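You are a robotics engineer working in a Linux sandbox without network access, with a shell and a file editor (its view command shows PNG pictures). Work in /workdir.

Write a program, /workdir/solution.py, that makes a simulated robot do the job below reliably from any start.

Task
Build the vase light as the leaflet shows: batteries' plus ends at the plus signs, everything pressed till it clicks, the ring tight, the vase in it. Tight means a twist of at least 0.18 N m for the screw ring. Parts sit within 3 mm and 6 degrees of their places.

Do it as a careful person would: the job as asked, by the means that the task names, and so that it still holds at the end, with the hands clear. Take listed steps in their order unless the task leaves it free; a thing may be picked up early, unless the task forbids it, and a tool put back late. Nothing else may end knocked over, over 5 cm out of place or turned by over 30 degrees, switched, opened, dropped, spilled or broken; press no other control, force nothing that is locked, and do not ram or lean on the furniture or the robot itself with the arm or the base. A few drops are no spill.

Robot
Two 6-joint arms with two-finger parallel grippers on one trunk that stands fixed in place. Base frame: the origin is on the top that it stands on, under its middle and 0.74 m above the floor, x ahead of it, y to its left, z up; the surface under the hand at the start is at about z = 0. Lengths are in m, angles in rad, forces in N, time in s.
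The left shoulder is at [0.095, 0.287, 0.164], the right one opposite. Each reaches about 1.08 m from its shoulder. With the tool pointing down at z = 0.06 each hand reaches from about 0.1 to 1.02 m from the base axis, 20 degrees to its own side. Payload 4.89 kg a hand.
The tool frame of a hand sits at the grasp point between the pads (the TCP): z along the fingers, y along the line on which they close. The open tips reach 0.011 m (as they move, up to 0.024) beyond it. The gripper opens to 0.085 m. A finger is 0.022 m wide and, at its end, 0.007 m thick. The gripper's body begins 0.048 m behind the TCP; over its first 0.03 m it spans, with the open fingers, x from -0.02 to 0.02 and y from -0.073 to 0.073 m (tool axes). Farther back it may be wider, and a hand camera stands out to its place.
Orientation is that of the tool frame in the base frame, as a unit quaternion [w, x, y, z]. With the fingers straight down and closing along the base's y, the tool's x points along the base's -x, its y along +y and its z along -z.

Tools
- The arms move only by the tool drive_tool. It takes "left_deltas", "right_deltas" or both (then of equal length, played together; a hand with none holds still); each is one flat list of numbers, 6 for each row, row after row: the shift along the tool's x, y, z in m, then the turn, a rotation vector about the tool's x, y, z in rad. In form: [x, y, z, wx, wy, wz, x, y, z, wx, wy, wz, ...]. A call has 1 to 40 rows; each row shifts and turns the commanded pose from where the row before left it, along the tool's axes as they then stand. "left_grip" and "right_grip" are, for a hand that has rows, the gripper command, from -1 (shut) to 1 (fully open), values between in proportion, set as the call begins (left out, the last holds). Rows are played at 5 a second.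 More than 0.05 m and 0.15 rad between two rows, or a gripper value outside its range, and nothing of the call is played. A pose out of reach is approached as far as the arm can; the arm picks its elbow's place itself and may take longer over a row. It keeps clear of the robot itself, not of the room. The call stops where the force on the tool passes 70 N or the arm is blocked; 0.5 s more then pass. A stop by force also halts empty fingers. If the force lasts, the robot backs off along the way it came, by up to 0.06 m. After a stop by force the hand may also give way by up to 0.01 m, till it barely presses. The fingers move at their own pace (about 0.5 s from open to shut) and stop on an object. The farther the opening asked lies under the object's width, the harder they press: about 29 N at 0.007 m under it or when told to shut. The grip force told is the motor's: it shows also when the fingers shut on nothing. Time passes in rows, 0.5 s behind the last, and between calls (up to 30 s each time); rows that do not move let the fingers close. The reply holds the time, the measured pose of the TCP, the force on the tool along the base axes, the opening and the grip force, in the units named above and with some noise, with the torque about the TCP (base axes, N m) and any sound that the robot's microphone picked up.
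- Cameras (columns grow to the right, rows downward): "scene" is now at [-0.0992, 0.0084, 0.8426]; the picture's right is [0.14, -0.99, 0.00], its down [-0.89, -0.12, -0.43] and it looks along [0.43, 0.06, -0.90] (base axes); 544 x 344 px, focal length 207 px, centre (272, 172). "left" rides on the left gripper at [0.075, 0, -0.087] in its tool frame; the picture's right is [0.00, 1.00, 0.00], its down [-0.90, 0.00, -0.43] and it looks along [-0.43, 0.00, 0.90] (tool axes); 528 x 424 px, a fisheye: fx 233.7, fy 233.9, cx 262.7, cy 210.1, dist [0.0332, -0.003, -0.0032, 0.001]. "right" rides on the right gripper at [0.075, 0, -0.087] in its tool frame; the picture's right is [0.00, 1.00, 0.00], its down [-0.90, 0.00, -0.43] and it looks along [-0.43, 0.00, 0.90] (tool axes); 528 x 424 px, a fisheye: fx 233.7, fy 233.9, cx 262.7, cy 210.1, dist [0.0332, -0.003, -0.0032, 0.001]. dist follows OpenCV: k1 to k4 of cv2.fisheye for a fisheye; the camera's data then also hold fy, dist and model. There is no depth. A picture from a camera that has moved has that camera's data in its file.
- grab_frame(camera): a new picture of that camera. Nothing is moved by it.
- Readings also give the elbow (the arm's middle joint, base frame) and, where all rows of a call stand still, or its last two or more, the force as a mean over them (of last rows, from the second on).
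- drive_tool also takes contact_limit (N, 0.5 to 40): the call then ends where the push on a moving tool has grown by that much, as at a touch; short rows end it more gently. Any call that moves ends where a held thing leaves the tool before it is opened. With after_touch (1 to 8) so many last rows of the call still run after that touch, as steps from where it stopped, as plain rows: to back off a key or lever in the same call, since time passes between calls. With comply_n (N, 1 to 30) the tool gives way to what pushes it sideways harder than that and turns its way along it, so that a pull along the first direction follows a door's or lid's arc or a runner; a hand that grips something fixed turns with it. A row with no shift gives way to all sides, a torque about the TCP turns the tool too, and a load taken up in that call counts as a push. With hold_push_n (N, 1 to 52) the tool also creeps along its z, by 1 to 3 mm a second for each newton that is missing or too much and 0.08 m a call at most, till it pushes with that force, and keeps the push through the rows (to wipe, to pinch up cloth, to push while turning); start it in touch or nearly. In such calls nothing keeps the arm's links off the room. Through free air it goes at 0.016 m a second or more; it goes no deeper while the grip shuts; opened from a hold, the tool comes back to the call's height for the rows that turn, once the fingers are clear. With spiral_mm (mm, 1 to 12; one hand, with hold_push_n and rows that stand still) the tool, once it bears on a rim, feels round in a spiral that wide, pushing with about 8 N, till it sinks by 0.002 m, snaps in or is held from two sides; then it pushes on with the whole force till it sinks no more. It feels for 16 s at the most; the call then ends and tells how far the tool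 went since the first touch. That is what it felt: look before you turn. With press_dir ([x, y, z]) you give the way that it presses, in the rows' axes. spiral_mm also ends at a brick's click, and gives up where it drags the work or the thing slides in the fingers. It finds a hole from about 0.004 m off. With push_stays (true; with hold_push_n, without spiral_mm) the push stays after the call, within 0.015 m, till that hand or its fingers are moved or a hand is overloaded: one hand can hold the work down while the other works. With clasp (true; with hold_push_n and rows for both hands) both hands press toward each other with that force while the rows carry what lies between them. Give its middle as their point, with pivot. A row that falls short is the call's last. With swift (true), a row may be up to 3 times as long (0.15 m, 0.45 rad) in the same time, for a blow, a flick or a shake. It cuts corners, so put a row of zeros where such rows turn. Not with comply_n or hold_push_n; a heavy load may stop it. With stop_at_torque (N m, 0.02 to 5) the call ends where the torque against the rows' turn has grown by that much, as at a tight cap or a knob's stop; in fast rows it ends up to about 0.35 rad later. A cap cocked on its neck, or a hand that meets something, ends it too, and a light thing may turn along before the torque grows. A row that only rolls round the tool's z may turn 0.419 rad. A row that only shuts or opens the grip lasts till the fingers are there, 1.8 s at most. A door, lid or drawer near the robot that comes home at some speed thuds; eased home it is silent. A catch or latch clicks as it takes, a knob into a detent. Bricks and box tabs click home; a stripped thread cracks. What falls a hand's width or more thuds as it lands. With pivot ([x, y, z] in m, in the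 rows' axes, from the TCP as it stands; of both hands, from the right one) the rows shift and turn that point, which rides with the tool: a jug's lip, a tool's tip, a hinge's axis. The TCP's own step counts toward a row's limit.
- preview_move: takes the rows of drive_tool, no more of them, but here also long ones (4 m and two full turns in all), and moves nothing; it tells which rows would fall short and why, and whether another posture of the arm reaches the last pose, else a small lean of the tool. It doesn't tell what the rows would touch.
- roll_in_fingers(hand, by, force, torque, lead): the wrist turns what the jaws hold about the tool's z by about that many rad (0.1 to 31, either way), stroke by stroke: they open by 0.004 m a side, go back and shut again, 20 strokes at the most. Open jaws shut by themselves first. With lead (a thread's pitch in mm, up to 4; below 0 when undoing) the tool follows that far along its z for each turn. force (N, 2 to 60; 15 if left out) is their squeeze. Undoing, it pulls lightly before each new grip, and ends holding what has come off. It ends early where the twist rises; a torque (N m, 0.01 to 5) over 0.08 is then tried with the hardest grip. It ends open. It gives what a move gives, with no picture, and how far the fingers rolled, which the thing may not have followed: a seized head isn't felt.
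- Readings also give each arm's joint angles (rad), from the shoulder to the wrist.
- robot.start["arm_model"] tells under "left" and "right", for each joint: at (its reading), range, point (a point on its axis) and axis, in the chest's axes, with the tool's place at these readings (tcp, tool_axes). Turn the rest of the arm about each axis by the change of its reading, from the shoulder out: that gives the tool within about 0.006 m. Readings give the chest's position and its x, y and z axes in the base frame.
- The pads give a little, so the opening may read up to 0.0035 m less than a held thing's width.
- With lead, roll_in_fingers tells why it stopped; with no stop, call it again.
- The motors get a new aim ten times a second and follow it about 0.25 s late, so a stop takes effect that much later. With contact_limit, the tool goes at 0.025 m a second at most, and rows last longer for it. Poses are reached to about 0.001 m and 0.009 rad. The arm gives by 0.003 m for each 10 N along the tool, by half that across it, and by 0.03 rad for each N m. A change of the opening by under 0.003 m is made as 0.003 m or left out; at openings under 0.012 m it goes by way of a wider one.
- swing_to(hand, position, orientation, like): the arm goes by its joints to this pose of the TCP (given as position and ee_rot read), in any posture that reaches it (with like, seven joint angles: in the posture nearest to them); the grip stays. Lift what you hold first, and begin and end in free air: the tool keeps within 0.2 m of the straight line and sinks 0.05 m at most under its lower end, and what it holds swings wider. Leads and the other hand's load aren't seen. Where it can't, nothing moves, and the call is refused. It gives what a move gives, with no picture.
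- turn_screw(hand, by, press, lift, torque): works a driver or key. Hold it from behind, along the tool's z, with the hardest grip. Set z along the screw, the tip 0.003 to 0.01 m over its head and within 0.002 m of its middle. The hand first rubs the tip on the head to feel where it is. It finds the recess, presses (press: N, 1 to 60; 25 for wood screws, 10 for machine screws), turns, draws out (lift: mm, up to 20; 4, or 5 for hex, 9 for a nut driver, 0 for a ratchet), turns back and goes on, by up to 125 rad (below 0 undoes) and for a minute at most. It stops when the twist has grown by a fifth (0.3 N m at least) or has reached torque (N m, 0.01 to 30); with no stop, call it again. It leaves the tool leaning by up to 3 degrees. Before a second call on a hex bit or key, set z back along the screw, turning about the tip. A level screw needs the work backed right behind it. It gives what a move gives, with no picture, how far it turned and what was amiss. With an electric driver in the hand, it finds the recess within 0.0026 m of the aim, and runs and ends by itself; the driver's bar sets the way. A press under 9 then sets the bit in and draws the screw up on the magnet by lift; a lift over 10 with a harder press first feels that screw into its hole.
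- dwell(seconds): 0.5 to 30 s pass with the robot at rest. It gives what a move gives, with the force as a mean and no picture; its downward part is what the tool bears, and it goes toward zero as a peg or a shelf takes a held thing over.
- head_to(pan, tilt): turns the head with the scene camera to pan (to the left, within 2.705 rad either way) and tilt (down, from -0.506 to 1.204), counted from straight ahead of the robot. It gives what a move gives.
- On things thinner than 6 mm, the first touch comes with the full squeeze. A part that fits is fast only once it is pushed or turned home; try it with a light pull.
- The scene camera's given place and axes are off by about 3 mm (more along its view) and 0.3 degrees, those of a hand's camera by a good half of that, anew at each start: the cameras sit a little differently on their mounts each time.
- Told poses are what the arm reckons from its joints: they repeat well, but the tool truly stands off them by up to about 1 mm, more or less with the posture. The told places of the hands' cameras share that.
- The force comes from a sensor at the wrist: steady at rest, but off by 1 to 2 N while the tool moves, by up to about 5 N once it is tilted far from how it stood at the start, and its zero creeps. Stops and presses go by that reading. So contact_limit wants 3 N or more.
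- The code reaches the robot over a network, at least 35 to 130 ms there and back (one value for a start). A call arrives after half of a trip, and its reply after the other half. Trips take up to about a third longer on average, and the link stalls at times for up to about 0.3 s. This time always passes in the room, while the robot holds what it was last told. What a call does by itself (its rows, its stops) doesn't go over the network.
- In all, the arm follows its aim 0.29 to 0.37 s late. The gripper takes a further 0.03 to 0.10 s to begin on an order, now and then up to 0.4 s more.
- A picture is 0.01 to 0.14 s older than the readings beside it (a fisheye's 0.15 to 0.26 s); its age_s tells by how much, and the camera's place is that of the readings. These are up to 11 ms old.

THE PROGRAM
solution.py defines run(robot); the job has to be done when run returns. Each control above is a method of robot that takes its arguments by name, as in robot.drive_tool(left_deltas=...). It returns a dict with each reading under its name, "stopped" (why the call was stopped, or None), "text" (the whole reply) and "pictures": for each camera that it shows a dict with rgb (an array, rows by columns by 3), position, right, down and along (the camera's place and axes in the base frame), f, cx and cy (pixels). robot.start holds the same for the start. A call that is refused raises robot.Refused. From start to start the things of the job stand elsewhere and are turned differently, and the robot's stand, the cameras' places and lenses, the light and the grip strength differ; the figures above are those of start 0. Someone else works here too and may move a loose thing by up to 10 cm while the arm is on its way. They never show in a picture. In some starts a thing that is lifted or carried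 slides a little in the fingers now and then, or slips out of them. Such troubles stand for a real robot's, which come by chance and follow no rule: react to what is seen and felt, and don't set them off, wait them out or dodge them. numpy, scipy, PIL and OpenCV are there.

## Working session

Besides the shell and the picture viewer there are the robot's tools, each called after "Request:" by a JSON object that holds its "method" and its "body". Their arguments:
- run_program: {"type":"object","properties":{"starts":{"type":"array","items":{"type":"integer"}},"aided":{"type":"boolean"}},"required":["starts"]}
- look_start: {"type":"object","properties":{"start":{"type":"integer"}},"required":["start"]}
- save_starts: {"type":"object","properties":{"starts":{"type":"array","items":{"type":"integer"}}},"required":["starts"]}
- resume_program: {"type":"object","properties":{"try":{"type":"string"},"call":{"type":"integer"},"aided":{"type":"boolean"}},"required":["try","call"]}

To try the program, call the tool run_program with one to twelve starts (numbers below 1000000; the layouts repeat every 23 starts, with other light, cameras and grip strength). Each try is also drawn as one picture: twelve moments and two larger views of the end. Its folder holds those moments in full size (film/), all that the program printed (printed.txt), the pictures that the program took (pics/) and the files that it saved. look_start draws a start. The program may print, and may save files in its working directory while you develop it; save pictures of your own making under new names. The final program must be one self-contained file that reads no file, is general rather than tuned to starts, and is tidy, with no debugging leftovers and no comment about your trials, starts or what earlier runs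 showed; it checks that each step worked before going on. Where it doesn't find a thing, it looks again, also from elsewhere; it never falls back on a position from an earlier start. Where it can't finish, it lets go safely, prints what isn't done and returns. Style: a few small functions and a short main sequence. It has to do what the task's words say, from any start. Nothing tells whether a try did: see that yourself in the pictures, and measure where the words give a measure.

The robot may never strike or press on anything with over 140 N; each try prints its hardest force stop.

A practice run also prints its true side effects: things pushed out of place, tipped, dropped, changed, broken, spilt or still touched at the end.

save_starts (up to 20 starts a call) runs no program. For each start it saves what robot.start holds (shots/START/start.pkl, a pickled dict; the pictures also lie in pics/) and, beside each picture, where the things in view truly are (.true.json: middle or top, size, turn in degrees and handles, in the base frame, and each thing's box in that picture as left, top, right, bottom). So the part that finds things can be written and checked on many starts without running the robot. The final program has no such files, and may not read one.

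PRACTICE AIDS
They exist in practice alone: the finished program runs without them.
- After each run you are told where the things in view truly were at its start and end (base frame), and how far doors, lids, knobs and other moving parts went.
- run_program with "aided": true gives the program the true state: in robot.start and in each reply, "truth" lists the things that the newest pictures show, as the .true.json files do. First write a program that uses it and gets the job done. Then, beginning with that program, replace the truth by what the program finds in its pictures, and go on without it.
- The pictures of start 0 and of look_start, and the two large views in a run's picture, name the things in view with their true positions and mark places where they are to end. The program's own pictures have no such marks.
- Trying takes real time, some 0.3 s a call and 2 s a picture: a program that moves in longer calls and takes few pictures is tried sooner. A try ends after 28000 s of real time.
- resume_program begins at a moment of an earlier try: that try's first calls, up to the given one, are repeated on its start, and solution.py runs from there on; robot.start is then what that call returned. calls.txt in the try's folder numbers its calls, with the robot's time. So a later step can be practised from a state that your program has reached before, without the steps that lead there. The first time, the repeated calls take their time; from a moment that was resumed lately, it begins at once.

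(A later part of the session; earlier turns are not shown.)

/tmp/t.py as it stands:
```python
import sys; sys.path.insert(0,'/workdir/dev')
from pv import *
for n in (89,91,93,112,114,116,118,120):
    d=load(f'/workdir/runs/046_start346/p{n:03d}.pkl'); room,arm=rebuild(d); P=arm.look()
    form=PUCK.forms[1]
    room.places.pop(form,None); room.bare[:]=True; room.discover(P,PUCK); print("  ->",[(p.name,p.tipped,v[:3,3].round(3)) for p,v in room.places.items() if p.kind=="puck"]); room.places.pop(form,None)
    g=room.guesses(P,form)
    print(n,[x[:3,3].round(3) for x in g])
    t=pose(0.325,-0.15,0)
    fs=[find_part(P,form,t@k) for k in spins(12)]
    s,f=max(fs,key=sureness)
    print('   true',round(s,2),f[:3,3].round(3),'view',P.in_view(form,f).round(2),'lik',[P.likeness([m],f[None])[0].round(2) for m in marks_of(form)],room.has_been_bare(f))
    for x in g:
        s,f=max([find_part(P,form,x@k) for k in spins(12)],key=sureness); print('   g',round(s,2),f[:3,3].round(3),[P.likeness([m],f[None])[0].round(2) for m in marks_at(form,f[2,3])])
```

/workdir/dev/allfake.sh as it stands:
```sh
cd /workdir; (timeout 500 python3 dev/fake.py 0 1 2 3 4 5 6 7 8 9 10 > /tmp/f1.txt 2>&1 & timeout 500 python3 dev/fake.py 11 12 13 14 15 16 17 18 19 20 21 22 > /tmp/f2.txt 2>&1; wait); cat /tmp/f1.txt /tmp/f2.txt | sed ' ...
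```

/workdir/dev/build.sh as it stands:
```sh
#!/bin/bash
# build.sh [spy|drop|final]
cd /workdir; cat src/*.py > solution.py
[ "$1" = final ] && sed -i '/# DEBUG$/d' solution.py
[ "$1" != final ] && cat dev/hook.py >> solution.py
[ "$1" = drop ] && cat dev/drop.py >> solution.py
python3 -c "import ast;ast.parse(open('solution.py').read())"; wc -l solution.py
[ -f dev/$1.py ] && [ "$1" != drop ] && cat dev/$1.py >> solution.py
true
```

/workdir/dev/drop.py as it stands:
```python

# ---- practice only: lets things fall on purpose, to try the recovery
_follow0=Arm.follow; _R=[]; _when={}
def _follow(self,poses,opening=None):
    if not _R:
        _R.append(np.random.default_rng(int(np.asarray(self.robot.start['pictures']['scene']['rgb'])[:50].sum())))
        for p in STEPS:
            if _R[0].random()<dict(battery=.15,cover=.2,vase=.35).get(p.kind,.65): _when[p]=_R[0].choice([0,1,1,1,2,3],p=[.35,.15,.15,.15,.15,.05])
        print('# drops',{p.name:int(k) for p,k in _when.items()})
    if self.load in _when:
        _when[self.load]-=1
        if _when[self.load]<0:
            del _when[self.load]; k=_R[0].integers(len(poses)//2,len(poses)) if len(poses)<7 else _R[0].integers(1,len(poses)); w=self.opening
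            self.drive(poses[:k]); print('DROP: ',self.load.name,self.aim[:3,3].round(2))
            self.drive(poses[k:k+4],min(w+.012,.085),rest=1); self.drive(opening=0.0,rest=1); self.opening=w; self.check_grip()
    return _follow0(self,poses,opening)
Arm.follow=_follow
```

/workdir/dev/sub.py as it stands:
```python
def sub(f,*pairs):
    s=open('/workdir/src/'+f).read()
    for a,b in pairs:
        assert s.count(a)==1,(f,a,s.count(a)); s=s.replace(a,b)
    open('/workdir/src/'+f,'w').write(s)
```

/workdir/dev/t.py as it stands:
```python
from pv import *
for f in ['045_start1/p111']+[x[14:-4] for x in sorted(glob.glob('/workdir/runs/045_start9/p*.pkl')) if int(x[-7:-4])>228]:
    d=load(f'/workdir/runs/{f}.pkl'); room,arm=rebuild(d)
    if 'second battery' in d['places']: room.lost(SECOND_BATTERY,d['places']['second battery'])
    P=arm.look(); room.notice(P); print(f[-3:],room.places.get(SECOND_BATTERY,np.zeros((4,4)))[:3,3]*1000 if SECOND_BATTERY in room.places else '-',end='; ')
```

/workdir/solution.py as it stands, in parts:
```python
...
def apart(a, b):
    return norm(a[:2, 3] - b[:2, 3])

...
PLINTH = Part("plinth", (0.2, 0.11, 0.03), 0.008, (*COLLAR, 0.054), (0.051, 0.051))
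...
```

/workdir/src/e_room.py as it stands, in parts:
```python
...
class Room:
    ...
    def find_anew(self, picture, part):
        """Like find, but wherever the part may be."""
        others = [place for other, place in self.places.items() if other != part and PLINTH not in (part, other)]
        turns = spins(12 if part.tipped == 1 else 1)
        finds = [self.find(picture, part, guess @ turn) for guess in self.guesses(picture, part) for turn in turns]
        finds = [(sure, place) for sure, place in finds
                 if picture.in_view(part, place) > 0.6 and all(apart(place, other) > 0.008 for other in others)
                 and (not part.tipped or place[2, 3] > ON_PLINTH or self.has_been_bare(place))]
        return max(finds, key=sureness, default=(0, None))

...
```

```bash
cd /workdir/dev; export OMP_NUM_THREADS=1 OPENBLAS_NUM_THREADS=1; cat > /tmp/e1.py <<'EOF'
import sys; sys.path.insert(0,'/workdir/dev')
from sub import sub
sub('e_room.py',
('''        others = [place for other, place in self.places.items() if other != part and PLINTH not in (part, other)]
''','''        others = [(place, 0.6 * min(part.size[1], other.size[1]))
                  for other, place in self.places.items() if other != part and PLINTH not in (part, other)]
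'''),
('''all(apart(place, other) > 0.008 for other in others)''','''all(apart(place, other) > gap for other, gap in others)'''))
EOF
python3 /tmp/e1.py; python3 /tmp/t.py | grep -v "^   [gt]" | grep -- "->"; cd ..; grep -n '.\{121,\}' src/*.py | grep -v DEBUG; bash dev/build.sh resume; echo "_FROM,_TO,_AT=3,5,(0.25,-0.18,0.2)" >> solution.py; sed -n 85,90p runs/046_start346/calls.txt | cut -c1-120
```

```text
  -> [('lamp puck', 1, array([ 0.32, -0.15,  0.  ]))]
  -> [('lamp puck', 1, array([ 0.32, -0.15,  0.  ]))]
  -> []
  -> []
  -> []
  -> [('lamp puck', 1, array([ 0.33, -0.15,  0.  ]))]
  -> []
  -> []
1682 solution.py
85 150.1 s drive_tool
86 151.7 s drive_tool
87 153.5 s drive_tool
88 155.6 s drive_tool
89 155.7 s grab_frame
90 158.4 s drive_tool
```

Request:
{"method": "resume_program", "body": {"try": "046_start346", "call": 87, "aided": true}}

```text
start 346: the program ran to its end; ended at 356 s after 112 calls; force stops 0; side effects: none; picture: runs/047_start346/film.png
truly, at the start (base frame, m): walnut plinth middle [0.231, -0.169, 0.021], turned -40.0 degrees; diffuser cap middle [0.407, -0.24, 0.008], turned -170.0 degrees; orange bud vase middle [0.47, -0.402, 0.058], turned -171.0 degrees; battery middle [0.047, 0.104, 0.015], turned -54.0 degrees; battery middle [0.073, 0.069, 0.015], turned -54.0 degrees; battery cover middle [0.044, -0.232, 0.01], turned -5.0 degrees; lamp puck middle [0.379, -0.161, 0.012], turned -82.0 degrees; screw ring middle [0.277, -0.471, 0.016], turned -165.0 degrees; dimmer knob middle [0.189, 0.034, 0.009], turned 0.0 degrees; leaflet middle [0.505, 0.012, 0.133], turned -37.0 degrees; corner post middle [0.601, -0.552, 0.054], turned -45.0 degrees; corner post middle [0.636, -0.587, 0.054],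 turned -45.0 degrees; dome nut middle [0.543, -0.603, 0.009], turned -45.0 degrees; corner post middle [0.672, -0.622, 0.054], turned -45.0 degrees; dome nut middle [0.582, -0.641, 0.009], turned -45.0 degrees; post holder middle [0.654, -0.605, 0.012], turned -45.0 degrees
truly, at the end (base frame, m): walnut plinth middle [0.231, -0.17, 0.021], turned -40.0 degrees; diffuser cap middle [0.286, -0.2, 0.05], turned 120.0 degrees; orange bud vase middle [0.47, -0.402, 0.058], turned -171.0 degrees; battery cover middle [0.199, -0.127, 0.037], turned -40.0 degrees; lamp puck middle [0.286, -0.201, 0.041], turned 12.0 degrees; screw ring middle [0.277, -0.471, 0.016], turned -165.0 degrees; dimmer knob middle [0.189, 0.034, 0.009], turned 0.0 degrees; leaflet middle [0.505, 0.012, 0.133], turned -37.0 degrees; cell holder middle [0.059, 0.088, 0.006], turned -54.0 degrees
lamp puck: the lamp puck has fallen over
form: puck 1->1 0.50 yaw 1 z0 true 90 off 3
lamp puck: the lamp puck is not in the fingers
lamp puck: the lamp puck has fallen over
form: puck 1->1 0.60 yaw 1 z0 true 90 off 1
form: puck 1->1 0.76 yaw -1 z-0 true 90 off 1
form: puck 0->0 0.96 yaw -0 z-0 true 0 off 1
```

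```bash
cd /workdir; export OMP_NUM_THREADS=1 OPENBLAS_NUM_THREADS=1; bash dev/build.sh spy; bash dev/allfake.sh; bash dev/build.sh drop
```

```text
1682 solution.py
0 cpu 2 t 287  l:bat l:bat l:cov l:puc l:cap l:rin r:kno r:vas []
1 cpu 3 t 300  l:bat l:bat l:cov l:puc l:cap r:rin/0.2 r:rin r:kno r:vas []
2 cpu 11 t 348  r:bat r:bat r:cov r:puc l:cap/0.5 l:cap l:rin l:kno l:vas []
3 cpu 2 t 302  l:bat l:bat l:cov/0.2 l:cov l:puc l:cap l:rin l:kno l:vas []
4 cpu 3 t 300  r:bat r:bat l:cov/0.5 r:cov r:puc r:cap r:rin r:kno r:vas []
5 cpu 7 t 359  l:bat r:bat l:bat l:cov/0.2 l:cov r:puc r:cap r:rin l:kno/0.2 l:kno l:vas []
6 cpu 36 t 432  r:pli (0.04,7) l:bat l:bat r:bat l:cov/0.4 l:cov r:puc r:cap/0.4 r:cap r:rin l:kno r:kno r:vas []
7 cpu 20 t 420  r:pli (0.03,-33) l:bat r:bat l:bat r:bat l:cov r:cov r:puc r:cap r:rin l:kno l:vas []
8 cpu 5 t 313  r:bat r:bat r:cov l:puc l:cap l:rin r:kno r:vas []
9 cpu 12 t 365  l:bat l:bat l:cov r:puc l:puc l:cap r:rin l:rin l:kno l:vas []
10 cpu 30 t 381  l:bat l:bat l:cov l:puc r:cap/0.2 r:cap r:rin/0.2 r:rin l:kno/0.2 l:kno l:vas []
11 cpu 5 t 339  r:bat r:bat l:cov/0.4 l:cov l:puc l:cap l:rin/0.2 l:rin l:kno l:vas []
12 cpu 4 t 410  l:bat/0.2 l:bat/0.2 l:bat/0.2 l:bat l:bat/0.2 l:bat l:cov l:puc r:cap/0.2 r:cap r:rin l:kno r:vas []
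13 cpu 2 t 276  l:bat l:bat l:cov r:puc r:cap r:rin l:kno r:vas []
14 cpu 9 t 285  l:bat l:bat r:cov r:puc r:cap r:rin l:kno l:vas []
15 cpu 2 t 297  l:bat l:bat l:cov r:puc l:cap r:rin l:kno l:vas []
16 cpu 9 t 311  l:bat l:bat l:cov l:puc l:cap/0.2 r:cap r:rin r:kno r:vas []
17 cpu 29 t 319  l:pli (0.03,5) l:bat l:bat l:cov r:puc r:cap r:rin l:kno r:kno r:vas []
18 cpu 28 t 426  l:bat r:bat l:bat r:bat l:cov r:cov r:puc r:cap r:rin l:kno r:kno r:vas []
19 cpu 6 t 332  l:bat l:bat r:cov r:puc r:cap l:rin r:kno r:vas []
20 cpu 6 t 357  l:bat r:bat l:bat l:cov l:puc l:cap r:rin/0.2 r:rin l:kno l:vas []
21 cpu 19 t 379  l:pli (0.01,28) l:bat l:bat l:cov r:puc l:puc l:cap r:rin/0.2 l:rin l:kno l:vas []
22 cpu 5 t 299  l:bat l:bat r:cov r:puc r:cap l:rin l:kno l:vas []
1699 solution.py
```

Request:
{"method": "run_program", "body": {"starts": [324,325,326,327,328,329,330,331,332,333,334,335], "aided": true}}

```text
start 324: the program ran to its end; ended at 907 s after 489 calls; force stops 0; side effects: none; picture: runs/048_start324/film.png
truly, at the start (base frame, m): walnut plinth middle [0.179, -0.071, 0.021], turned -161.0 degrees; diffuser cap middle [0.162, -0.364, 0.008], turned 15.0 degrees; orange bud vase middle [0.355, -0.116, 0.058], turned -180.0 degrees; battery middle [0.214, 0.216, 0.015], turned -82.0 degrees; battery middle [0.22, 0.172, 0.015], turned -82.0 degrees; battery cover middle [0.326, 0.136, 0.01], turned 167.0 degrees; lamp puck middle [0.33, -0.3, 0.012], turned -126.0 degrees; screw ring middle [0.314, -0.369, 0.016], turned -177.0 degrees; leaflet middle [0.559, -0.285, 0.133], turned -78.0 degrees
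truly, at the end (base frame, m): walnut plinth middle [0.178, -0.072, 0.021], turned -162.0 degrees; diffuser cap middle [0.123, -0.103, 0.05], turned 28.0 degrees; orange bud vase middle [0.122, -0.104, 0.118], turned -146.0 degrees; battery cover middle [0.231, -0.067, 0.037], turned -162.0 degrees; screw ring middle [0.123, -0.103, 0.052], turned -140.0 degrees; dimmer knob middle [0.155, -0.042, 0.039], turned -20.0 degrees; cell holder middle [0.217, 0.195, 0.006], turned -82.0 degrees
second battery: it is not home
second battery fingertips:  12.4 False
second battery: it is not home
not seen diffuser cap
form: cap 0->0 0.95 yaw 0 z0 true 0 off 0
DROP:  diffuser cap [ 0.23 -0.38  0.17]
diffuser cap: the diffuser cap is not in the fingers
form: cap 0->0 0.88 yaw 0 z0 true 0 off 0
DROP:  screw ring [ 0.16 -0.14  0.23]
screw ring: the screw ring is not in the fingers
screw ring: the screw ring is not seen
screw ring: the screw ring has fallen over
form: ring 1->1 0.76 yaw -0 z0 true 90 off 1
form: ring 1->1 0.84 yaw 1 z0 true 90 off 1
form: ring 0->2 0.56 yaw -0 z0
screw ring: the screw ring has fallen over
form: ring 2->2 0.59 yaw -0 z0
form: ring 1->1 0.81 yaw -0 z-0 true 90 off 1
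form: ring 0->0 0.72 yaw 0 z-0 true 0 off 0
DROP:  dimmer knob [0.1  0.26 0.14]
dimmer knob: the dimmer knob is not in the fingers
dimmer knob: the dimmer knob has fallen over
form: knob 1->0 0.88 yaw 0 z0 true 0 off 1
form: knob 0->0 0.86 yaw 0 z0 true 0 off 1
form: knob 0->0 0.94 yaw 0 z-0 true 0 off 1
DROP:  vase [ 0.36 -0.12  0.22]
vase: the vase is not in the fingers
cpu 47.6

start 325: the program ran to its end; ended at 627 s after 378 calls; force stops 0; side effects: none; picture: runs/048_start325/film.png
truly, at the start (base frame, m): walnut plinth middle [0.5, 0.378, 0.021], turned 144.0 degrees; diffuser cap middle [0.405, 0.142, 0.008], turned 142.0 degrees; orange bud vase middle [0.213, 0.16, 0.058], turned 147.0 degrees; battery middle [0.581, 0.548, 0.015], turned -116.0 degrees; battery middle [0.562, 0.508, 0.015], turned -116.0 degrees; battery cover middle [0.32, 0.469, 0.01], turned 126.0 degrees; lamp puck middle [0.313, 0.256, 0.012], turned 126.0 degrees; screw ring middle [0.116, 0.076, 0.016], turned 75.0 degrees; dimmer knob middle [0.404, 0.559, 0.009], turned -18.0 degrees; leaflet middle [0.484, -0.04, 0.133], turned -146.0 degrees; cell holder middle [0.572, 0.529, 0.006], turned -116.0 degrees
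truly, at the end (base frame, m): walnut plinth middle [0.499, 0.379, 0.021], turned 144.0 degrees; diffuser cap middle [0.442, 0.405, 0.05], turned -163.0 degrees; orange bud vase middle [0.442, 0.406, 0.118], turned -160.0 degrees; battery cover middle [0.534, 0.339, 0.037], turned 144.0 degrees; screw ring middle [0.441, 0.405, 0.052], turned -59.0 degrees; dimmer knob middle [0.51, 0.415, 0.039], turned -27.0 degrees; cell holder middle [0.572, 0.529, 0.006], turned -116.0 degrees; leaflet middle [0.484, -0.04, 0.133], turned -146.0 degrees
second battery: it is not home
second battery fingertips:  12.1 False
second battery: it is not home
DROP:  lamp puck [0.45 0.45 0.15]
lamp puck: the lamp puck is not in the fingers
form: puck 0->0 0.96 yaw 0 z30 true 0 off 0
form: puck 0->0 0.91 yaw 0 z-0 true 0 off 1
DROP:  diffuser cap [0.4  0.14 0.14]
diffuser cap: the diffuser cap is not in the fingers
form: cap 0->0 0.96 yaw 0 z0 true 0 off 0
DROP:  screw ring [0.11 0.08 0.14]
screw ring: the screw ring is not in the fingers
form: ring 0->2 0.47 yaw 0 z0 true 180 off 1
screw ring: the screw ring has fallen over
form: ring 2->2 0.48 yaw 0 z0 true 180 off 0
form: ring 1->1 0.93 yaw 0 z-0 true 90 off 0
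form: ring 0->0 0.60 yaw -0 z0 true 0 off 1
cpu 25.0

start 326: the program ran to its end; ended at 656 s after 364 calls; force stops 0; side effects: none; picture: runs/048_start326/film.png
truly, at the start (base frame, m): walnut plinth middle [0.248, -0.095, 0.021], turned -21.0 degrees; diffuser cap middle [0.414, -0.172, 0.008], turned 26.0 degrees; orange bud vase middle [0.393, -0.352, 0.058], turned 9.0 degrees; battery middle [0.217, 0.249, 0.015], turned -97.0 degrees; battery middle [0.212, 0.205, 0.015], turned -97.0 degrees; battery cover middle [0.2, 0.428, 0.01], turned -87.0 degrees; lamp puck middle [0.211, 0.053, 0.012], turned -147.0 degrees; screw ring middle [0.05, -0.129, 0.016], turned -169.0 degrees; dimmer knob middle [0.325, 0.402, 0.009], turned -62.0 degrees; leaflet middle [0.634, -0.122, 0.133], turned -99.0 degrees
truly, at the end (base frame, m): walnut plinth middle [0.248, -0.095, 0.021], turned -22.0 degrees; diffuser cap middle [0.31, -0.108, 0.05], turned 31.0 degrees; orange bud vase middle [0.31, -0.108, 0.118], turned 32.0 degrees; battery cover middle [0.204, -0.065, 0.037], turned 158.0 degrees; screw ring middle [0.31, -0.107, 0.052], turned -23.0 degrees; dimmer knob middle [0.246, -0.133, 0.039], turned -115.0 degrees; leaflet middle [0.634, -0.122, 0.133], turned -99.0 degrees
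DROP:  first battery [0.22 0.25 0.15]
first battery: the first battery is not in the fingers
lamp puck: the lamp puck is not in the fingers
form: puck 0->0 0.82 yaw 0 z0 true 0 off 1
DROP:  diffuser cap [ 0.38 -0.16  0.19]
diffuser cap: the diffuser cap is not in the fingers
form: cap 0->0 0.94 yaw 0 z0 true 0 off 0
DROP:  screw ring [ 0.14 -0.11  0.2 ]
screw ring: the screw ring is not in the fingers
form: ring 0->2 0.60 yaw 0 z0 true 180 off 1
screw ring: the screw ring has fallen over
form: ring 2->2 0.58 yaw 0 z0 true 180 off 1
form: ring 1->1 0.88 yaw 0 z-0 true 90 off 1
form: ring 0->0 0.71 yaw -0 z-0 true 0 off 1
DROP:  dimmer knob [0.33 0.4  0.14]
dimmer knob: the dimmer knob is not in the fingers
dimmer knob: the dimmer knob has fallen over
form: knob 1->0 0.91 yaw 0 z0 true 0 off 1
form: knob 0->0 0.94 yaw 0 z0 true 0 off 1
cpu 26.3

start 327: the program ran to its end; ended at 388 s after 226 calls; force stops 0; side effects: vl cell1 on the floor; picture: runs/048_start327/film.png
truly, at the start (base frame, m): walnut plinth middle [0.325, 0.311, 0.021], turned -51.0 degrees; diffuser cap middle [0.316, 0.124, 0.008], turned 101.0 degrees; orange bud vase middle [0.207, -0.108, 0.058], turned 54.0 degrees; battery middle [0.429, 0.559, 0.015], turned -110.0 degrees; battery middle [0.414, 0.517, 0.015], turned -110.0 degrees; battery cover middle [0.242, 0.606, 0.01], turned -4.0 degrees; lamp puck middle [0.114, 0.215, 0.012], turned 172.0 degrees; screw ring middle [0.128, 0.014, 0.016], turned -178.0 degrees; dimmer knob middle [0.277, 0.493, 0.009], turned -161.0 degrees; cell holder middle [0.422, 0.539, 0.006], turned -110.0 degrees; leaflet middle [0.612, 0.182, 0.133], turned -77.0 degrees; corner post middle [0.285, -0.265, 0.054], turned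 -90.0 degrees
truly, at the end (base frame, m): walnut plinth middle [0.325, 0.311, 0.021], turned -51.0 degrees; diffuser cap middle [0.316, 0.124, 0.008], turned 101.0 degrees; orange bud vase middle [0.207, -0.108, 0.058], turned 54.0 degrees; battery middle [0.429, 0.559, 0.015], turned -110.0 degrees; battery cover middle [0.242, 0.606, 0.01], turned -4.0 degrees; lamp puck middle [0.114, 0.215, 0.012], turned 172.0 degrees; screw ring middle [0.128, 0.014, 0.016], turned -178.0 degrees; dimmer knob middle [0.277, 0.493, 0.009], turned -161.0 degrees; corner post middle [0.285, -0.265, 0.054], turned -90.0 degrees; dome nut middle [0.208, -0.26, 0.009], turned -90.0 degrees; corner post middle [0.285, -0.315, 0.054], turned -90.0 degrees; dome nut middle [0.208, -0.315, 0.009], turned -90.0 degrees; corner post middle [0.285, -0.365, 0.054], turned -90.0 degrees; post holder middle [0.285, -0.34, 0.012], turned -90.0 degrees; dome nut middle [0.208, -0.37, 0.009], turned -90.0 degrees; corner post middle [0.285, -0.415, 0.054], turned -90.0 degrees
DROP:  first battery [0.41 0.52 0.15]
first battery: the first battery is not in the fingers
first battery: the first battery is not seen
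first battery: the first battery is not seen
first battery: the first battery is not seen
first battery: the first battery is not seen
first battery: the first battery is not seen
first battery: the first battery is not seen
first battery: the first battery is not seen
first battery: the first battery is not seen
first battery: the first battery is not seen
first battery: the first battery is not seen
first battery: the first battery is not seen
Not in place: first battery, second battery, battery cover, lamp puck, diffuser cap, screw ring, dimmer knob, vase
cpu 48.0

start 328: the program ran to its end; ended at 413 s after 243 calls; force stops 0; side effects: none; picture: runs/048_start328/film.png
truly, at the start (base frame, m): walnut plinth middle [0.23, 0.377, 0.021], turned -138.0 degrees; diffuser cap middle [0.058, 0.299, 0.008], turned 121.0 degrees; orange bud vase middle [0.212, 0.018, 0.058], turned -68.0 degrees; battery middle [0.308, 0.66, 0.015], turned -75.0 degrees; battery middle [0.319, 0.617, 0.015], turned -75.0 degrees; battery cover middle [0.112, 0.628, 0.01], turned 14.0 degrees; lamp puck middle [0.244, 0.195, 0.012], turned -107.0 degrees; screw ring middle [0.086, 0.145, 0.016], turned 63.0 degrees; dimmer knob middle [0.171, 0.772, 0.009], turned -83.0 degrees; lantern roof middle [0.41, -0.27, 0.028], turned -90.0 degrees; cell holder middle [0.313, 0.64, 0.006], turned -75.0 degrees; corner post middle [0.285, -0.265, 0.054], turned -90.0 degrees; corner post middle [0.285, -0.315, 0.054], turned -90.0 degrees; corner post middle [0.285, -0.215, 0.054], turned -90.0 degrees; corner post middle [0.285, -0.165, 0.054], turned -90.0 degrees
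truly, at the end (base frame, m): walnut plinth middle [0.257, 0.367, 0.021], turned -126.0 degrees; diffuser cap middle [0.058, 0.299, 0.008], turned 121.0 degrees; orange bud vase middle [0.212, 0.018, 0.058], turned -68.0 degrees; battery middle [0.307, 0.415, 0.019], turned -126.0 degrees; battery middle [0.288, 0.389, 0.019], turned -125.0 degrees; battery cover middle [0.263, 0.588, 0.016], turned -48.0 degrees; lamp puck middle [0.244, 0.195, 0.012], turned -107.0 degrees; screw ring middle [0.086, 0.145, 0.016], turned 63.0 degrees; cell holder middle [0.309, 0.634, 0.006], turned -74.0 degrees; corner post middle [0.285, -0.165, 0.054], turned -90.0 degrees; leaflet middle [0.621, 0.272, 0.133], turned -83.0 degrees; corner post middle [0.285, -0.215, 0.054], turned -90.0 degrees
DROP:  battery cover [0.27 0.61 0.21]
battery cover: the battery cover is not in the fingers
battery cover: the battery cover has fallen over
form: cover 2->2 0.57 yaw -0 z0 true 15 off 4
battery cover: the battery cover is not in the fingers
battery cover: the battery cover has fallen over
form: cover 2->0 0.68 yaw -2 z0 true 16 off 3
form: cover 0->0 0.61 yaw -1 z0 true 16 off 3
battery cover: the fingers don't get down beside the battery cover
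form: cover 0->2 0.68 yaw 1 z0 true 16 off 3
battery cover: the battery cover has fallen over
form: cover 2->0 0.72 yaw -178 z0 true 16 off 4
form: cover 0->2 0.68 yaw -179 z0 true 16 off 3
battery cover: the battery cover has fallen over
form: cover 2->0 0.72 yaw 2 z0 true 16 off 3
form: cover 0->0 0.73 yaw 0 z0 true 16 off 3
battery cover: the fingers don't get down beside the battery cover
form: cover 0->2 0.70 yaw -179 z0 true 16 off 3
battery cover: the battery cover has fallen over
form: cover 2->0 0.72 yaw 180 z0 true 16 off 4
form: cover 0->2 0.67 yaw 1 z0 true 16 off 3
battery cover: the battery cover has fallen over
form: cover 2->0 0.68 yaw 178 z0 true 16 off 4
form: cover 0->2 0.70 yaw -179 z0 true 16 off 3
battery cover: the battery cover has fallen over
form: cover 2->0 0.69 yaw 180 z0 true 16 off 4
form: cover 0->0 0.60 yaw -1 z0 true 16 off 3
battery cover: the fingers don't get down beside the battery cover
Not in place: battery cover, lamp puck, diffuser cap, screw ring, dimmer knob, vase
cpu 37.8

start 329: the program ran to its end; ended at 890 s after 459 calls; force stops 0; side effects: none; picture: runs/048_start329/film.png
truly, at the start (base frame, m): walnut plinth middle [0.284, 0.398, 0.021], turned -58.0 degrees; diffuser cap middle [0.414, 0.176, 0.008], turned 105.0 degrees; orange bud vase middle [0.119, -0.05, 0.058], turned -54.0 degrees; battery middle [0.616, 0.537, 0.015], turned -129.0 degrees; battery middle [0.588, 0.503, 0.015], turned -129.0 degrees; battery cover middle [0.531, 0.331, 0.01], turned -31.0 degrees; lamp puck middle [0.276, 0.043, 0.012], turned 179.0 degrees; screw ring middle [0.112, 0.067, 0.016], turned -85.0 degrees; dimmer knob middle [0.41, 0.495, 0.009], turned 143.0 degrees; leaflet middle [0.506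, 0.034, 0.133], turned -128.0 degrees; cell holder middle [0.603, 0.521, 0.006], turned -129.0 degrees
truly, at the end (base frame, m): walnut plinth middle [0.287, 0.356, 0.021], turned -70.0 degrees; diffuser cap middle [0.32, 0.302, 0.049], turned 99.0 degrees; orange bud vase middle [0.319, 0.301, 0.118], turned -63.0 degrees; battery cover middle [0.28, 0.409, 0.037], turned 111.0 degrees; screw ring middle [0.32, 0.302, 0.052], turned 110.0 degrees; dimmer knob middle [0.257, 0.332, 0.039], turned 21.0 degrees; leaflet middle [0.506, 0.034, 0.133], turned -128.0 degrees
DROP:  first battery [0.48 0.27 0.18]
first battery: the first battery is not in the fingers
DROP:  lamp puck [0.27 0.04 0.11]
lamp puck: the lamp puck is not in the fingers
lamp puck: the lamp puck has fallen over
form: puck 2->2 0.79 yaw 0 z0 true 180 off 0
form: puck 1->1 0.75 yaw 0 z-0 true 90 off 1
form: puck 0->0 0.92 yaw 0 z-0 true 0 off 0
DROP:  diffuser cap [0.41 0.18 0.14]
diffuser cap: the diffuser cap is not in the fingers
form: cap 0->0 0.96 yaw 0 z0 true 0 off 1
DROP:  screw ring [0.15 0.13 0.2 ]
screw ring: the screw ring is not in the fingers
form: ring 0->0 0.64 yaw 0 z0 true 0 off 0
form: ring 0->0 0.70 yaw -0 z-0 true 0 off 0
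DROP:  dimmer knob [0.43 0.44 0.18]
dimmer knob: the dimmer knob is not in the fingers
dimmer knob: the dimmer knob has fallen over
form: knob 2->2 0.58 yaw 0 z0 true 180 off 1
form: knob 1->1 0.95 yaw -1 z0 true 90 off 1
form: knob 0->0 0.92 yaw 0 z-0 true 0 off 0
form: knob 0->0 0.89 yaw 0 z0 true 0 off 0
cpu 50.9

start 330: the program ran to its end; ended at 1050 s after 522 calls; force stops 0; side effects: none; picture: runs/048_start330/film.png
truly, at the start (base frame, m): walnut plinth middle [0.192, -0.048, 0.021], turned 95.0 degrees; diffuser cap middle [0.298, -0.245, 0.008], turned -106.0 degrees; orange bud vase middle [0.3, -0.402, 0.058], turned -179.0 degrees; battery middle [0.336, 0.256, 0.015], turned -93.0 degrees; battery middle [0.334, 0.212, 0.015], turned -93.0 degrees; battery cover middle [0.221, 0.172, 0.01], turned -110.0 degrees; lamp puck middle [0.126, -0.232, 0.012], turned -93.0 degrees; screw ring middle [0.05, -0.172, 0.016], turned -112.0 degrees; dimmer knob middle [0.265, 0.34, 0.009], turned 165.0 degrees; leaflet middle [0.624, -0.115, 0.133], turned -98.0 degrees; cell holder middle [0.335, 0.235, 0.006], turned -93.0 degrees; corner post middle [0.285, -0.615, 0.054], turned -90.0 degrees
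truly, at the end (base frame, m): walnut plinth middle [0.191, -0.047, 0.021], turned 94.0 degrees; diffuser cap middle [0.174, 0.014, 0.05], turned -105.0 degrees; orange bud vase middle [0.174, 0.015, 0.118], turned -121.0 degrees; battery cover middle [0.183, -0.099, 0.037], turned -86.0 degrees; screw ring middle [0.174, 0.014, 0.052], turned -93.0 degrees; dimmer knob middle [0.226, -0.032, 0.039], turned 123.0 degrees; leaflet middle [0.624, -0.115, 0.133], turned -98.0 degrees; cell holder middle [0.335, 0.235, 0.006], turned -93.0 degrees
DROP:  lamp puck [ 0.16 -0.06  0.22]
lamp puck: the lamp puck is not in the fingers
lamp puck: the lamp puck has fallen over
form: puck 2->2 0.60 yaw 0 z0 true 180 off 1
form: puck 2->2 0.87 yaw 0 z-0 true 180 off 1
form: puck 1->1 0.74 yaw 0 z0 true 90 off 2
form: puck 0->0 0.96 yaw -0 z-0 true 0 off 2
DROP:  diffuser cap [ 0.28 -0.21  0.2 ]
diffuser cap: the diffuser cap is not in the fingers
form: cap 0->0 0.96 yaw 0 z0 true 0 off 2
DROP:  screw ring [ 0.05 -0.17  0.14]
screw ring: the screw ring is not in the fingers
form: ring 0->2 0.69 yaw 0 z0 true 180 off 1
screw ring: the screw ring has fallen over
form: ring 2->2 0.75 yaw 0 z0 true 180 off 0
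form: ring 1->1 0.91 yaw 0 z0 true 90 off 0
form: ring 0->2 0.63 yaw -0 z0 true 180 off 1
screw ring: the screw ring has fallen over
form: ring 2->2 0.66 yaw -0 z0 true 180 off 1
form: ring 1->1 0.91 yaw -6 z-0 true 90 off 1
form: ring 0->0 0.85 yaw -0 z0 true 0 off 1
DROP:  dimmer knob [0.27 0.31 0.19]
dimmer knob: the dimmer knob is not in the fingers
dimmer knob: the dimmer knob has fallen over
form: knob 1->2 0.56 yaw -0 z0 true 150 off 1
form: knob 2->2 0.67 yaw -0 z0 true 150 off 1
form: knob 1->1 0.94 yaw 27 z0 true 90 off 1
form: knob 1->1 0.87 yaw -2 z0 true 90 off 1
form: knob 1->1 0.92 yaw 0 z0 true 90 off 1
form: knob 0->0 0.94 yaw -0 z0 true 0 off 0
vase: the vase is not in the fingers
vase: the vase has fallen over
cpu 51.6

start 331: the program ran to its end; ended at 308 s after 197 calls; force stops 0; side effects: none; picture: runs/048_start331/film.png
truly, at the start (base frame, m): walnut plinth middle [0.36, 0.372, 0.021], turned 112.0 degrees; diffuser cap middle [0.263, 0.148, 0.008], turned -89.0 degrees; orange bud vase middle [0.107, 0.117, 0.058], turned 28.0 degrees; battery middle [0.562, 0.536, 0.015], turned -112.0 degrees; battery middle [0.546, 0.496, 0.015], turned -112.0 degrees; battery cover middle [0.291, 0.622, 0.01], turned -86.0 degrees; lamp puck middle [0.135, 0.264, 0.012], turned -41.0 degrees; screw ring middle [0.026, 0.252, 0.016], turned 161.0 degrees; dimmer knob middle [0.494, 0.424, 0.009], turned -66.0 degrees; leaflet middle [0.503, -0.033, 0.133], turned -140.0 degrees; cell holder middle [0.554, 0.517, 0.006], turned -112.0 degrees
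truly, at the end (base frame, m): walnut plinth middle [0.361, 0.372, 0.021], turned 112.0 degrees; diffuser cap middle [0.263, 0.148, 0.008], turned -89.0 degrees; orange bud vase middle [0.107, 0.117, 0.058], turned 28.0 degrees; battery middle [0.364, 0.334, 0.019], turned 112.0 degrees; battery middle [0.376, 0.304, 0.019], turned 112.0 degrees; battery cover middle [0.414, 0.461, 0.027], turned -172.0 degrees; lamp puck middle [0.135, 0.264, 0.012], turned -41.0 degrees; screw ring middle [0.026, 0.252, 0.016], turned 161.0 degrees; dimmer knob middle [0.494, 0.424, 0.009], turned -66.0 degrees; cell holder middle [0.554, 0.517, 0.006], turned -112.0 degrees; leaflet middle [0.503, -0.033, 0.133], turned -140.0 degrees
DROP:  battery cover [0.36 0.45 0.21]
battery cover: the battery cover is not in the fingers
form: cover 0->0 0.59 yaw 5 z21 true 15 off 4
battery cover: the fingers don't get down beside the battery cover
form: cover 0->0 0.70 yaw 0 z29 true 15 off 5
battery cover: the battery cover is not in the fingers
form: cover 0->0 0.61 yaw 2 z18 true 15 off 4
battery cover: the fingers don't get down beside the battery cover
form: cover 0->0 0.69 yaw -0 z26 true 15 off 5
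battery cover: the battery cover is not in the fingers
battery cover: the battery cover has fallen over
form: cover 2->2 0.33 yaw 2 z0 true 26 off 12
not seen battery cover
battery cover: the battery cover has fallen over
form: cover 2->0 0.36 yaw 3 z0 true 26 off 5
not seen battery cover
battery cover: the battery cover has fallen over
form: cover 2->0 0.38 yaw -177 z0 true 26 off 9
not seen battery cover
form: cover 0->0 0.35 yaw -2 z0 true 26 off 3
not seen battery cover
battery cover: the battery cover has fallen over
form: cover 2->0 0.36 yaw -176 z0 true 26 off 5
not seen battery cover
battery cover: the battery cover has fallen over
form: cover 2->0 0.37 yaw -177 z0 true 26 off 8
not seen battery cover
battery cover: the battery cover has fallen over
form: cover 2->2 0.34 yaw 3 z0 true 26 off 4
not seen battery cover
battery cover: the battery cover has fallen over
Not in place: battery cover, lamp puck, diffuser cap, screw ring, dimmer knob, vase
cpu 38.5

start 332: the program ran to its end; ended at 572 s after 323 calls; force stops 0; side effects: none; picture: runs/048_start332/film.png
truly, at the start (base frame, m): walnut plinth middle [0.397, 0.303, 0.021], turned 16.0 degrees; diffuser cap middle [0.194, 0.365, 0.008], turned -25.0 degrees; orange bud vase middle [0.282, 0.136, 0.058], turned -24.0 degrees; battery middle [0.618, 0.395, 0.015], turned -144.0 degrees; battery middle [0.582, 0.37, 0.015], turned -144.0 degrees; battery cover middle [0.612, 0.56, 0.01], turned 152.0 degrees; lamp puck middle [0.032, 0.125, 0.012], turned 8.0 degrees; screw ring middle [0.089, 0.273, 0.016], turned -88.0 degrees; dimmer knob middle [0.301, 0.503, 0.009], turned -23.0 degrees; leaflet middle [0.525, -0.01, 0.133], turned -132.0 degrees; cell holder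 middle [0.601, 0.383, 0.006], turned -144.0 degrees
truly, at the end (base frame, m): walnut plinth middle [0.396, 0.304, 0.021], turned 15.0 degrees; diffuser cap middle [0.452, 0.331, 0.049], turned 160.0 degrees; orange bud vase middle [0.452, 0.332, 0.118], turned 6.0 degrees; battery cover middle [0.342, 0.303, 0.037], turned 15.0 degrees; screw ring middle [0.453, 0.331, 0.052], turned 36.0 degrees; dimmer knob middle [0.416, 0.272, 0.039], turned 24.0 degrees; leaflet middle [0.525, -0.01, 0.133], turned -132.0 degrees; cell holder middle [0.601, 0.383, 0.006], turned -144.0 degrees
DROP:  lamp puck [0.21 0.19 0.26]
lamp puck: the lamp puck is not in the fingers
form: puck 0->0 0.91 yaw 0 z0 true 0 off 0
DROP:  diffuser cap [0.25 0.36 0.17]
diffuser cap: the diffuser cap is not in the fingers
diffuser cap: the diffuser cap has fallen over
form: cap 1->1 0.56 yaw 1 z0 true 90 off 1
form: cap 1->1 0.80 yaw 0 z-0 true 90 off 1
form: cap 0->0 0.96 yaw 0 z-0 true 0 off 1
DROP:  dimmer knob [0.31 0.53 0.14]
dimmer knob: the dimmer knob is not in the fingers
dimmer knob: the dimmer knob has fallen over
form: knob 1->0 0.93 yaw -0 z0 true 0 off 0
form: knob 0->0 0.91 yaw -0 z0 true 0 off 0
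form: knob 0->0 0.93 yaw 0 z-0 true 0 off 1
cpu 24.0

start 333: the program ran to its end; ended at 560 s after 322 calls; force stops 0; side effects: none; picture: runs/048_start333/film.png
truly, at the start (base frame, m): walnut plinth middle [0.183, -0.095, 0.021], turned 29.0 degrees; diffuser cap middle [0.353, -0.071, 0.008], turned 121.0 degrees; orange bud vase middle [0.356, -0.31, 0.058], turned 142.0 degrees; battery middle [0.357, 0.225, 0.015], turned -86.0 degrees; battery middle [0.36, 0.181, 0.015], turned -86.0 degrees; battery cover middle [0.196, 0.269, 0.01], turned -11.0 degrees; lamp puck middle [0.413, -0.187, 0.012], turned -125.0 degrees; screw ring middle [0.245, -0.477, 0.016], turned -128.0 degrees; dimmer knob middle [0.461, 0.063, 0.009], turned -80.0 degrees; leaflet middle [0.605, -0.226, 0.133], turned -91.0 degrees; cell holder middle [0.358, 0.204, 0.006], turned -86.0 degrees
truly, at the end (base frame, m): walnut plinth middle [0.184, -0.094, 0.021], turned 29.0 degrees; orange bud vase middle [0.232, -0.054, 0.118], turned 90.0 degrees; battery cover middle [0.132, -0.108, 0.037], turned -151.0 degrees; screw ring middle [0.232, -0.054, 0.052], turned 105.0 degrees; dimmer knob middle [0.211, -0.12, 0.039], turned -109.0 degrees; cell holder middle [0.358, 0.204, 0.006], turned -86.0 degrees
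DROP:  lamp puck [ 0.41 -0.19  0.15]
lamp puck: the lamp puck is not in the fingers
form: puck 0->0 0.96 yaw 0 z0 true 0 off 1
DROP:  diffuser cap [ 0.29 -0.05  0.21]
diffuser cap: the diffuser cap is not in the fingers
form: cap 0->2 0.75 yaw 0 z0 true 180 off 0
diffuser cap: the diffuser cap has fallen over
form: cap 2->2 0.74 yaw 0 z0 true 180 off 0
form: cap 1->1 0.86 yaw 1 z-0 true 90 off 0
form: cap 0->0 0.95 yaw -0 z-0 true 0 off 1
DROP:  vase [ 0.36 -0.31  0.22]
vase: the vase is not in the fingers
cpu 19.6

start 334: the program ran to its end; ended at 567 s after 334 calls; force stops 0; side effects: none; picture: runs/048_start334/film.png
truly, at the start (base frame, m): walnut plinth middle [0.23, -0.274, 0.021], turned -4.0 degrees; diffuser cap middle [0.287, -0.483, 0.008], turned 149.0 degrees; orange bud vase middle [0.411, -0.393, 0.058], turned 126.0 degrees; battery middle [0.069, 0.192, 0.015], turned -37.0 degrees; battery middle [0.104, 0.165, 0.015], turned -37.0 degrees; battery cover middle [0.163, -0.047, 0.01], turned -120.0 degrees; lamp puck middle [0.452, -0.241, 0.012], turned 20.0 degrees; screw ring middle [0.441, -0.484, 0.016], turned 127.0 degrees; leaflet middle [0.538, -0.012, 0.133], turned -38.0 degrees; dome nut middle [0.543, -0.603, 0.009], turned -45.0 degrees; dome nut middle [0.582, -0.641, 0.009], turned -45.0 degrees
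truly, at the end (base frame, m): walnut plinth middle [0.23, -0.254, 0.021], turned -24.0 degrees; diffuser cap middle [0.291, -0.269, 0.05], turned 121.0 degrees; orange bud vase middle [0.29, -0.268, 0.118], turned 117.0 degrees; battery cover middle [0.187, -0.221, 0.037], turned 156.0 degrees; screw ring middle [0.291, -0.268, 0.052], turned -177.0 degrees; dimmer knob middle [0.226, -0.292, 0.039], turned -115.0 degrees; leaflet middle [0.538, -0.012, 0.133], turned -38.0 degrees
DROP:  battery cover [ 0.16 -0.05  0.11]
battery cover: the battery cover is not in the fingers
form: cover 0->0 0.96 yaw 0 z0 true 0 off 0
DROP:  diffuser cap [ 0.31 -0.35  0.21]
diffuser cap: the diffuser cap is not in the fingers
form: cap 0->0 0.96 yaw 0 z0 true 0 off 1
form: cap 0->0 0.95 yaw -0 z0 true 0 off 1
DROP:  dimmer knob [ 0.08 -0.17  0.1 ]
dimmer knob: the dimmer knob is not in the fingers
dimmer knob: the dimmer knob has fallen over
form: knob 1->0 0.91 yaw 0 z0 true 0 off 0
form: knob 0->0 0.87 yaw 0 z0 true 0 off 0
cpu 26.9

start 335: the program ran to its end; ended at 521 s after 302 calls; force stops 0; side effects: none; picture: runs/048_start335/film.png
truly, at the start (base frame, m): walnut plinth middle [0.355, 0.337, 0.021], turned -117.0 degrees; diffuser cap middle [0.16, 0.228, 0.008], turned -71.0 degrees; orange bud vase middle [0.242, 0.04, 0.058], turned 70.0 degrees; battery middle [0.609, 0.427, 0.015], turned -145.0 degrees; battery middle [0.573, 0.402, 0.015], turned -145.0 degrees; battery cover middle [0.347, 0.581, 0.01], turned -54.0 degrees; lamp puck middle [0.21, 0.262, 0.012], turned 140.0 degrees; screw ring middle [0.073, 0.169, 0.016], turned -25.0 degrees; dimmer knob middle [0.585, 0.555, 0.009], turned -80.0 degrees; leaflet middle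 [0.522, 0.027, 0.133], turned -121.0 degrees; cell holder middle [0.592, 0.415, 0.006], turned -145.0 degrees
truly, at the end (base frame, m): walnut plinth middle [0.36, 0.335, 0.021], turned -123.0 degrees; diffuser cap middle [0.336, 0.277, 0.05], turned -62.0 degrees; orange bud vase middle [0.337, 0.277, 0.118], turned -119.0 degrees; battery cover middle [0.398, 0.372, 0.037], turned -123.0 degrees; screw ring middle [0.336, 0.276, 0.052], turned -46.0 degrees; dimmer knob middle [0.323, 0.344, 0.039], turned -25.0 degrees; leaflet middle [0.522, 0.027, 0.133], turned -121.0 degrees; cell holder middle [0.592, 0.415, 0.006], turned -145.0 degrees
DROP:  first battery [0.47 0.38 0.19]
first battery: the first battery is not in the fingers
DROP:  lamp puck [0.21 0.26 0.15]
lamp puck: the lamp puck is not in the fingers
form: puck 0->0 0.96 yaw 0 z0 true 0 off 0
DROP:  diffuser cap [0.23 0.27 0.2 ]
diffuser cap: the diffuser cap is not in the fingers
form: cap 0->0 0.94 yaw 0 z0 true 0 off 0
DROP:  screw ring [0.18 0.23 0.2 ]
screw ring: the screw ring is not in the fingers
form: ring 0->0 0.65 yaw 0 z0 true 0 off 0
DROP:  vase [0.27 0.11 0.29]
vase: the vase is not in the fingers
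vase: the vase has fallen over
cpu 19.0
```

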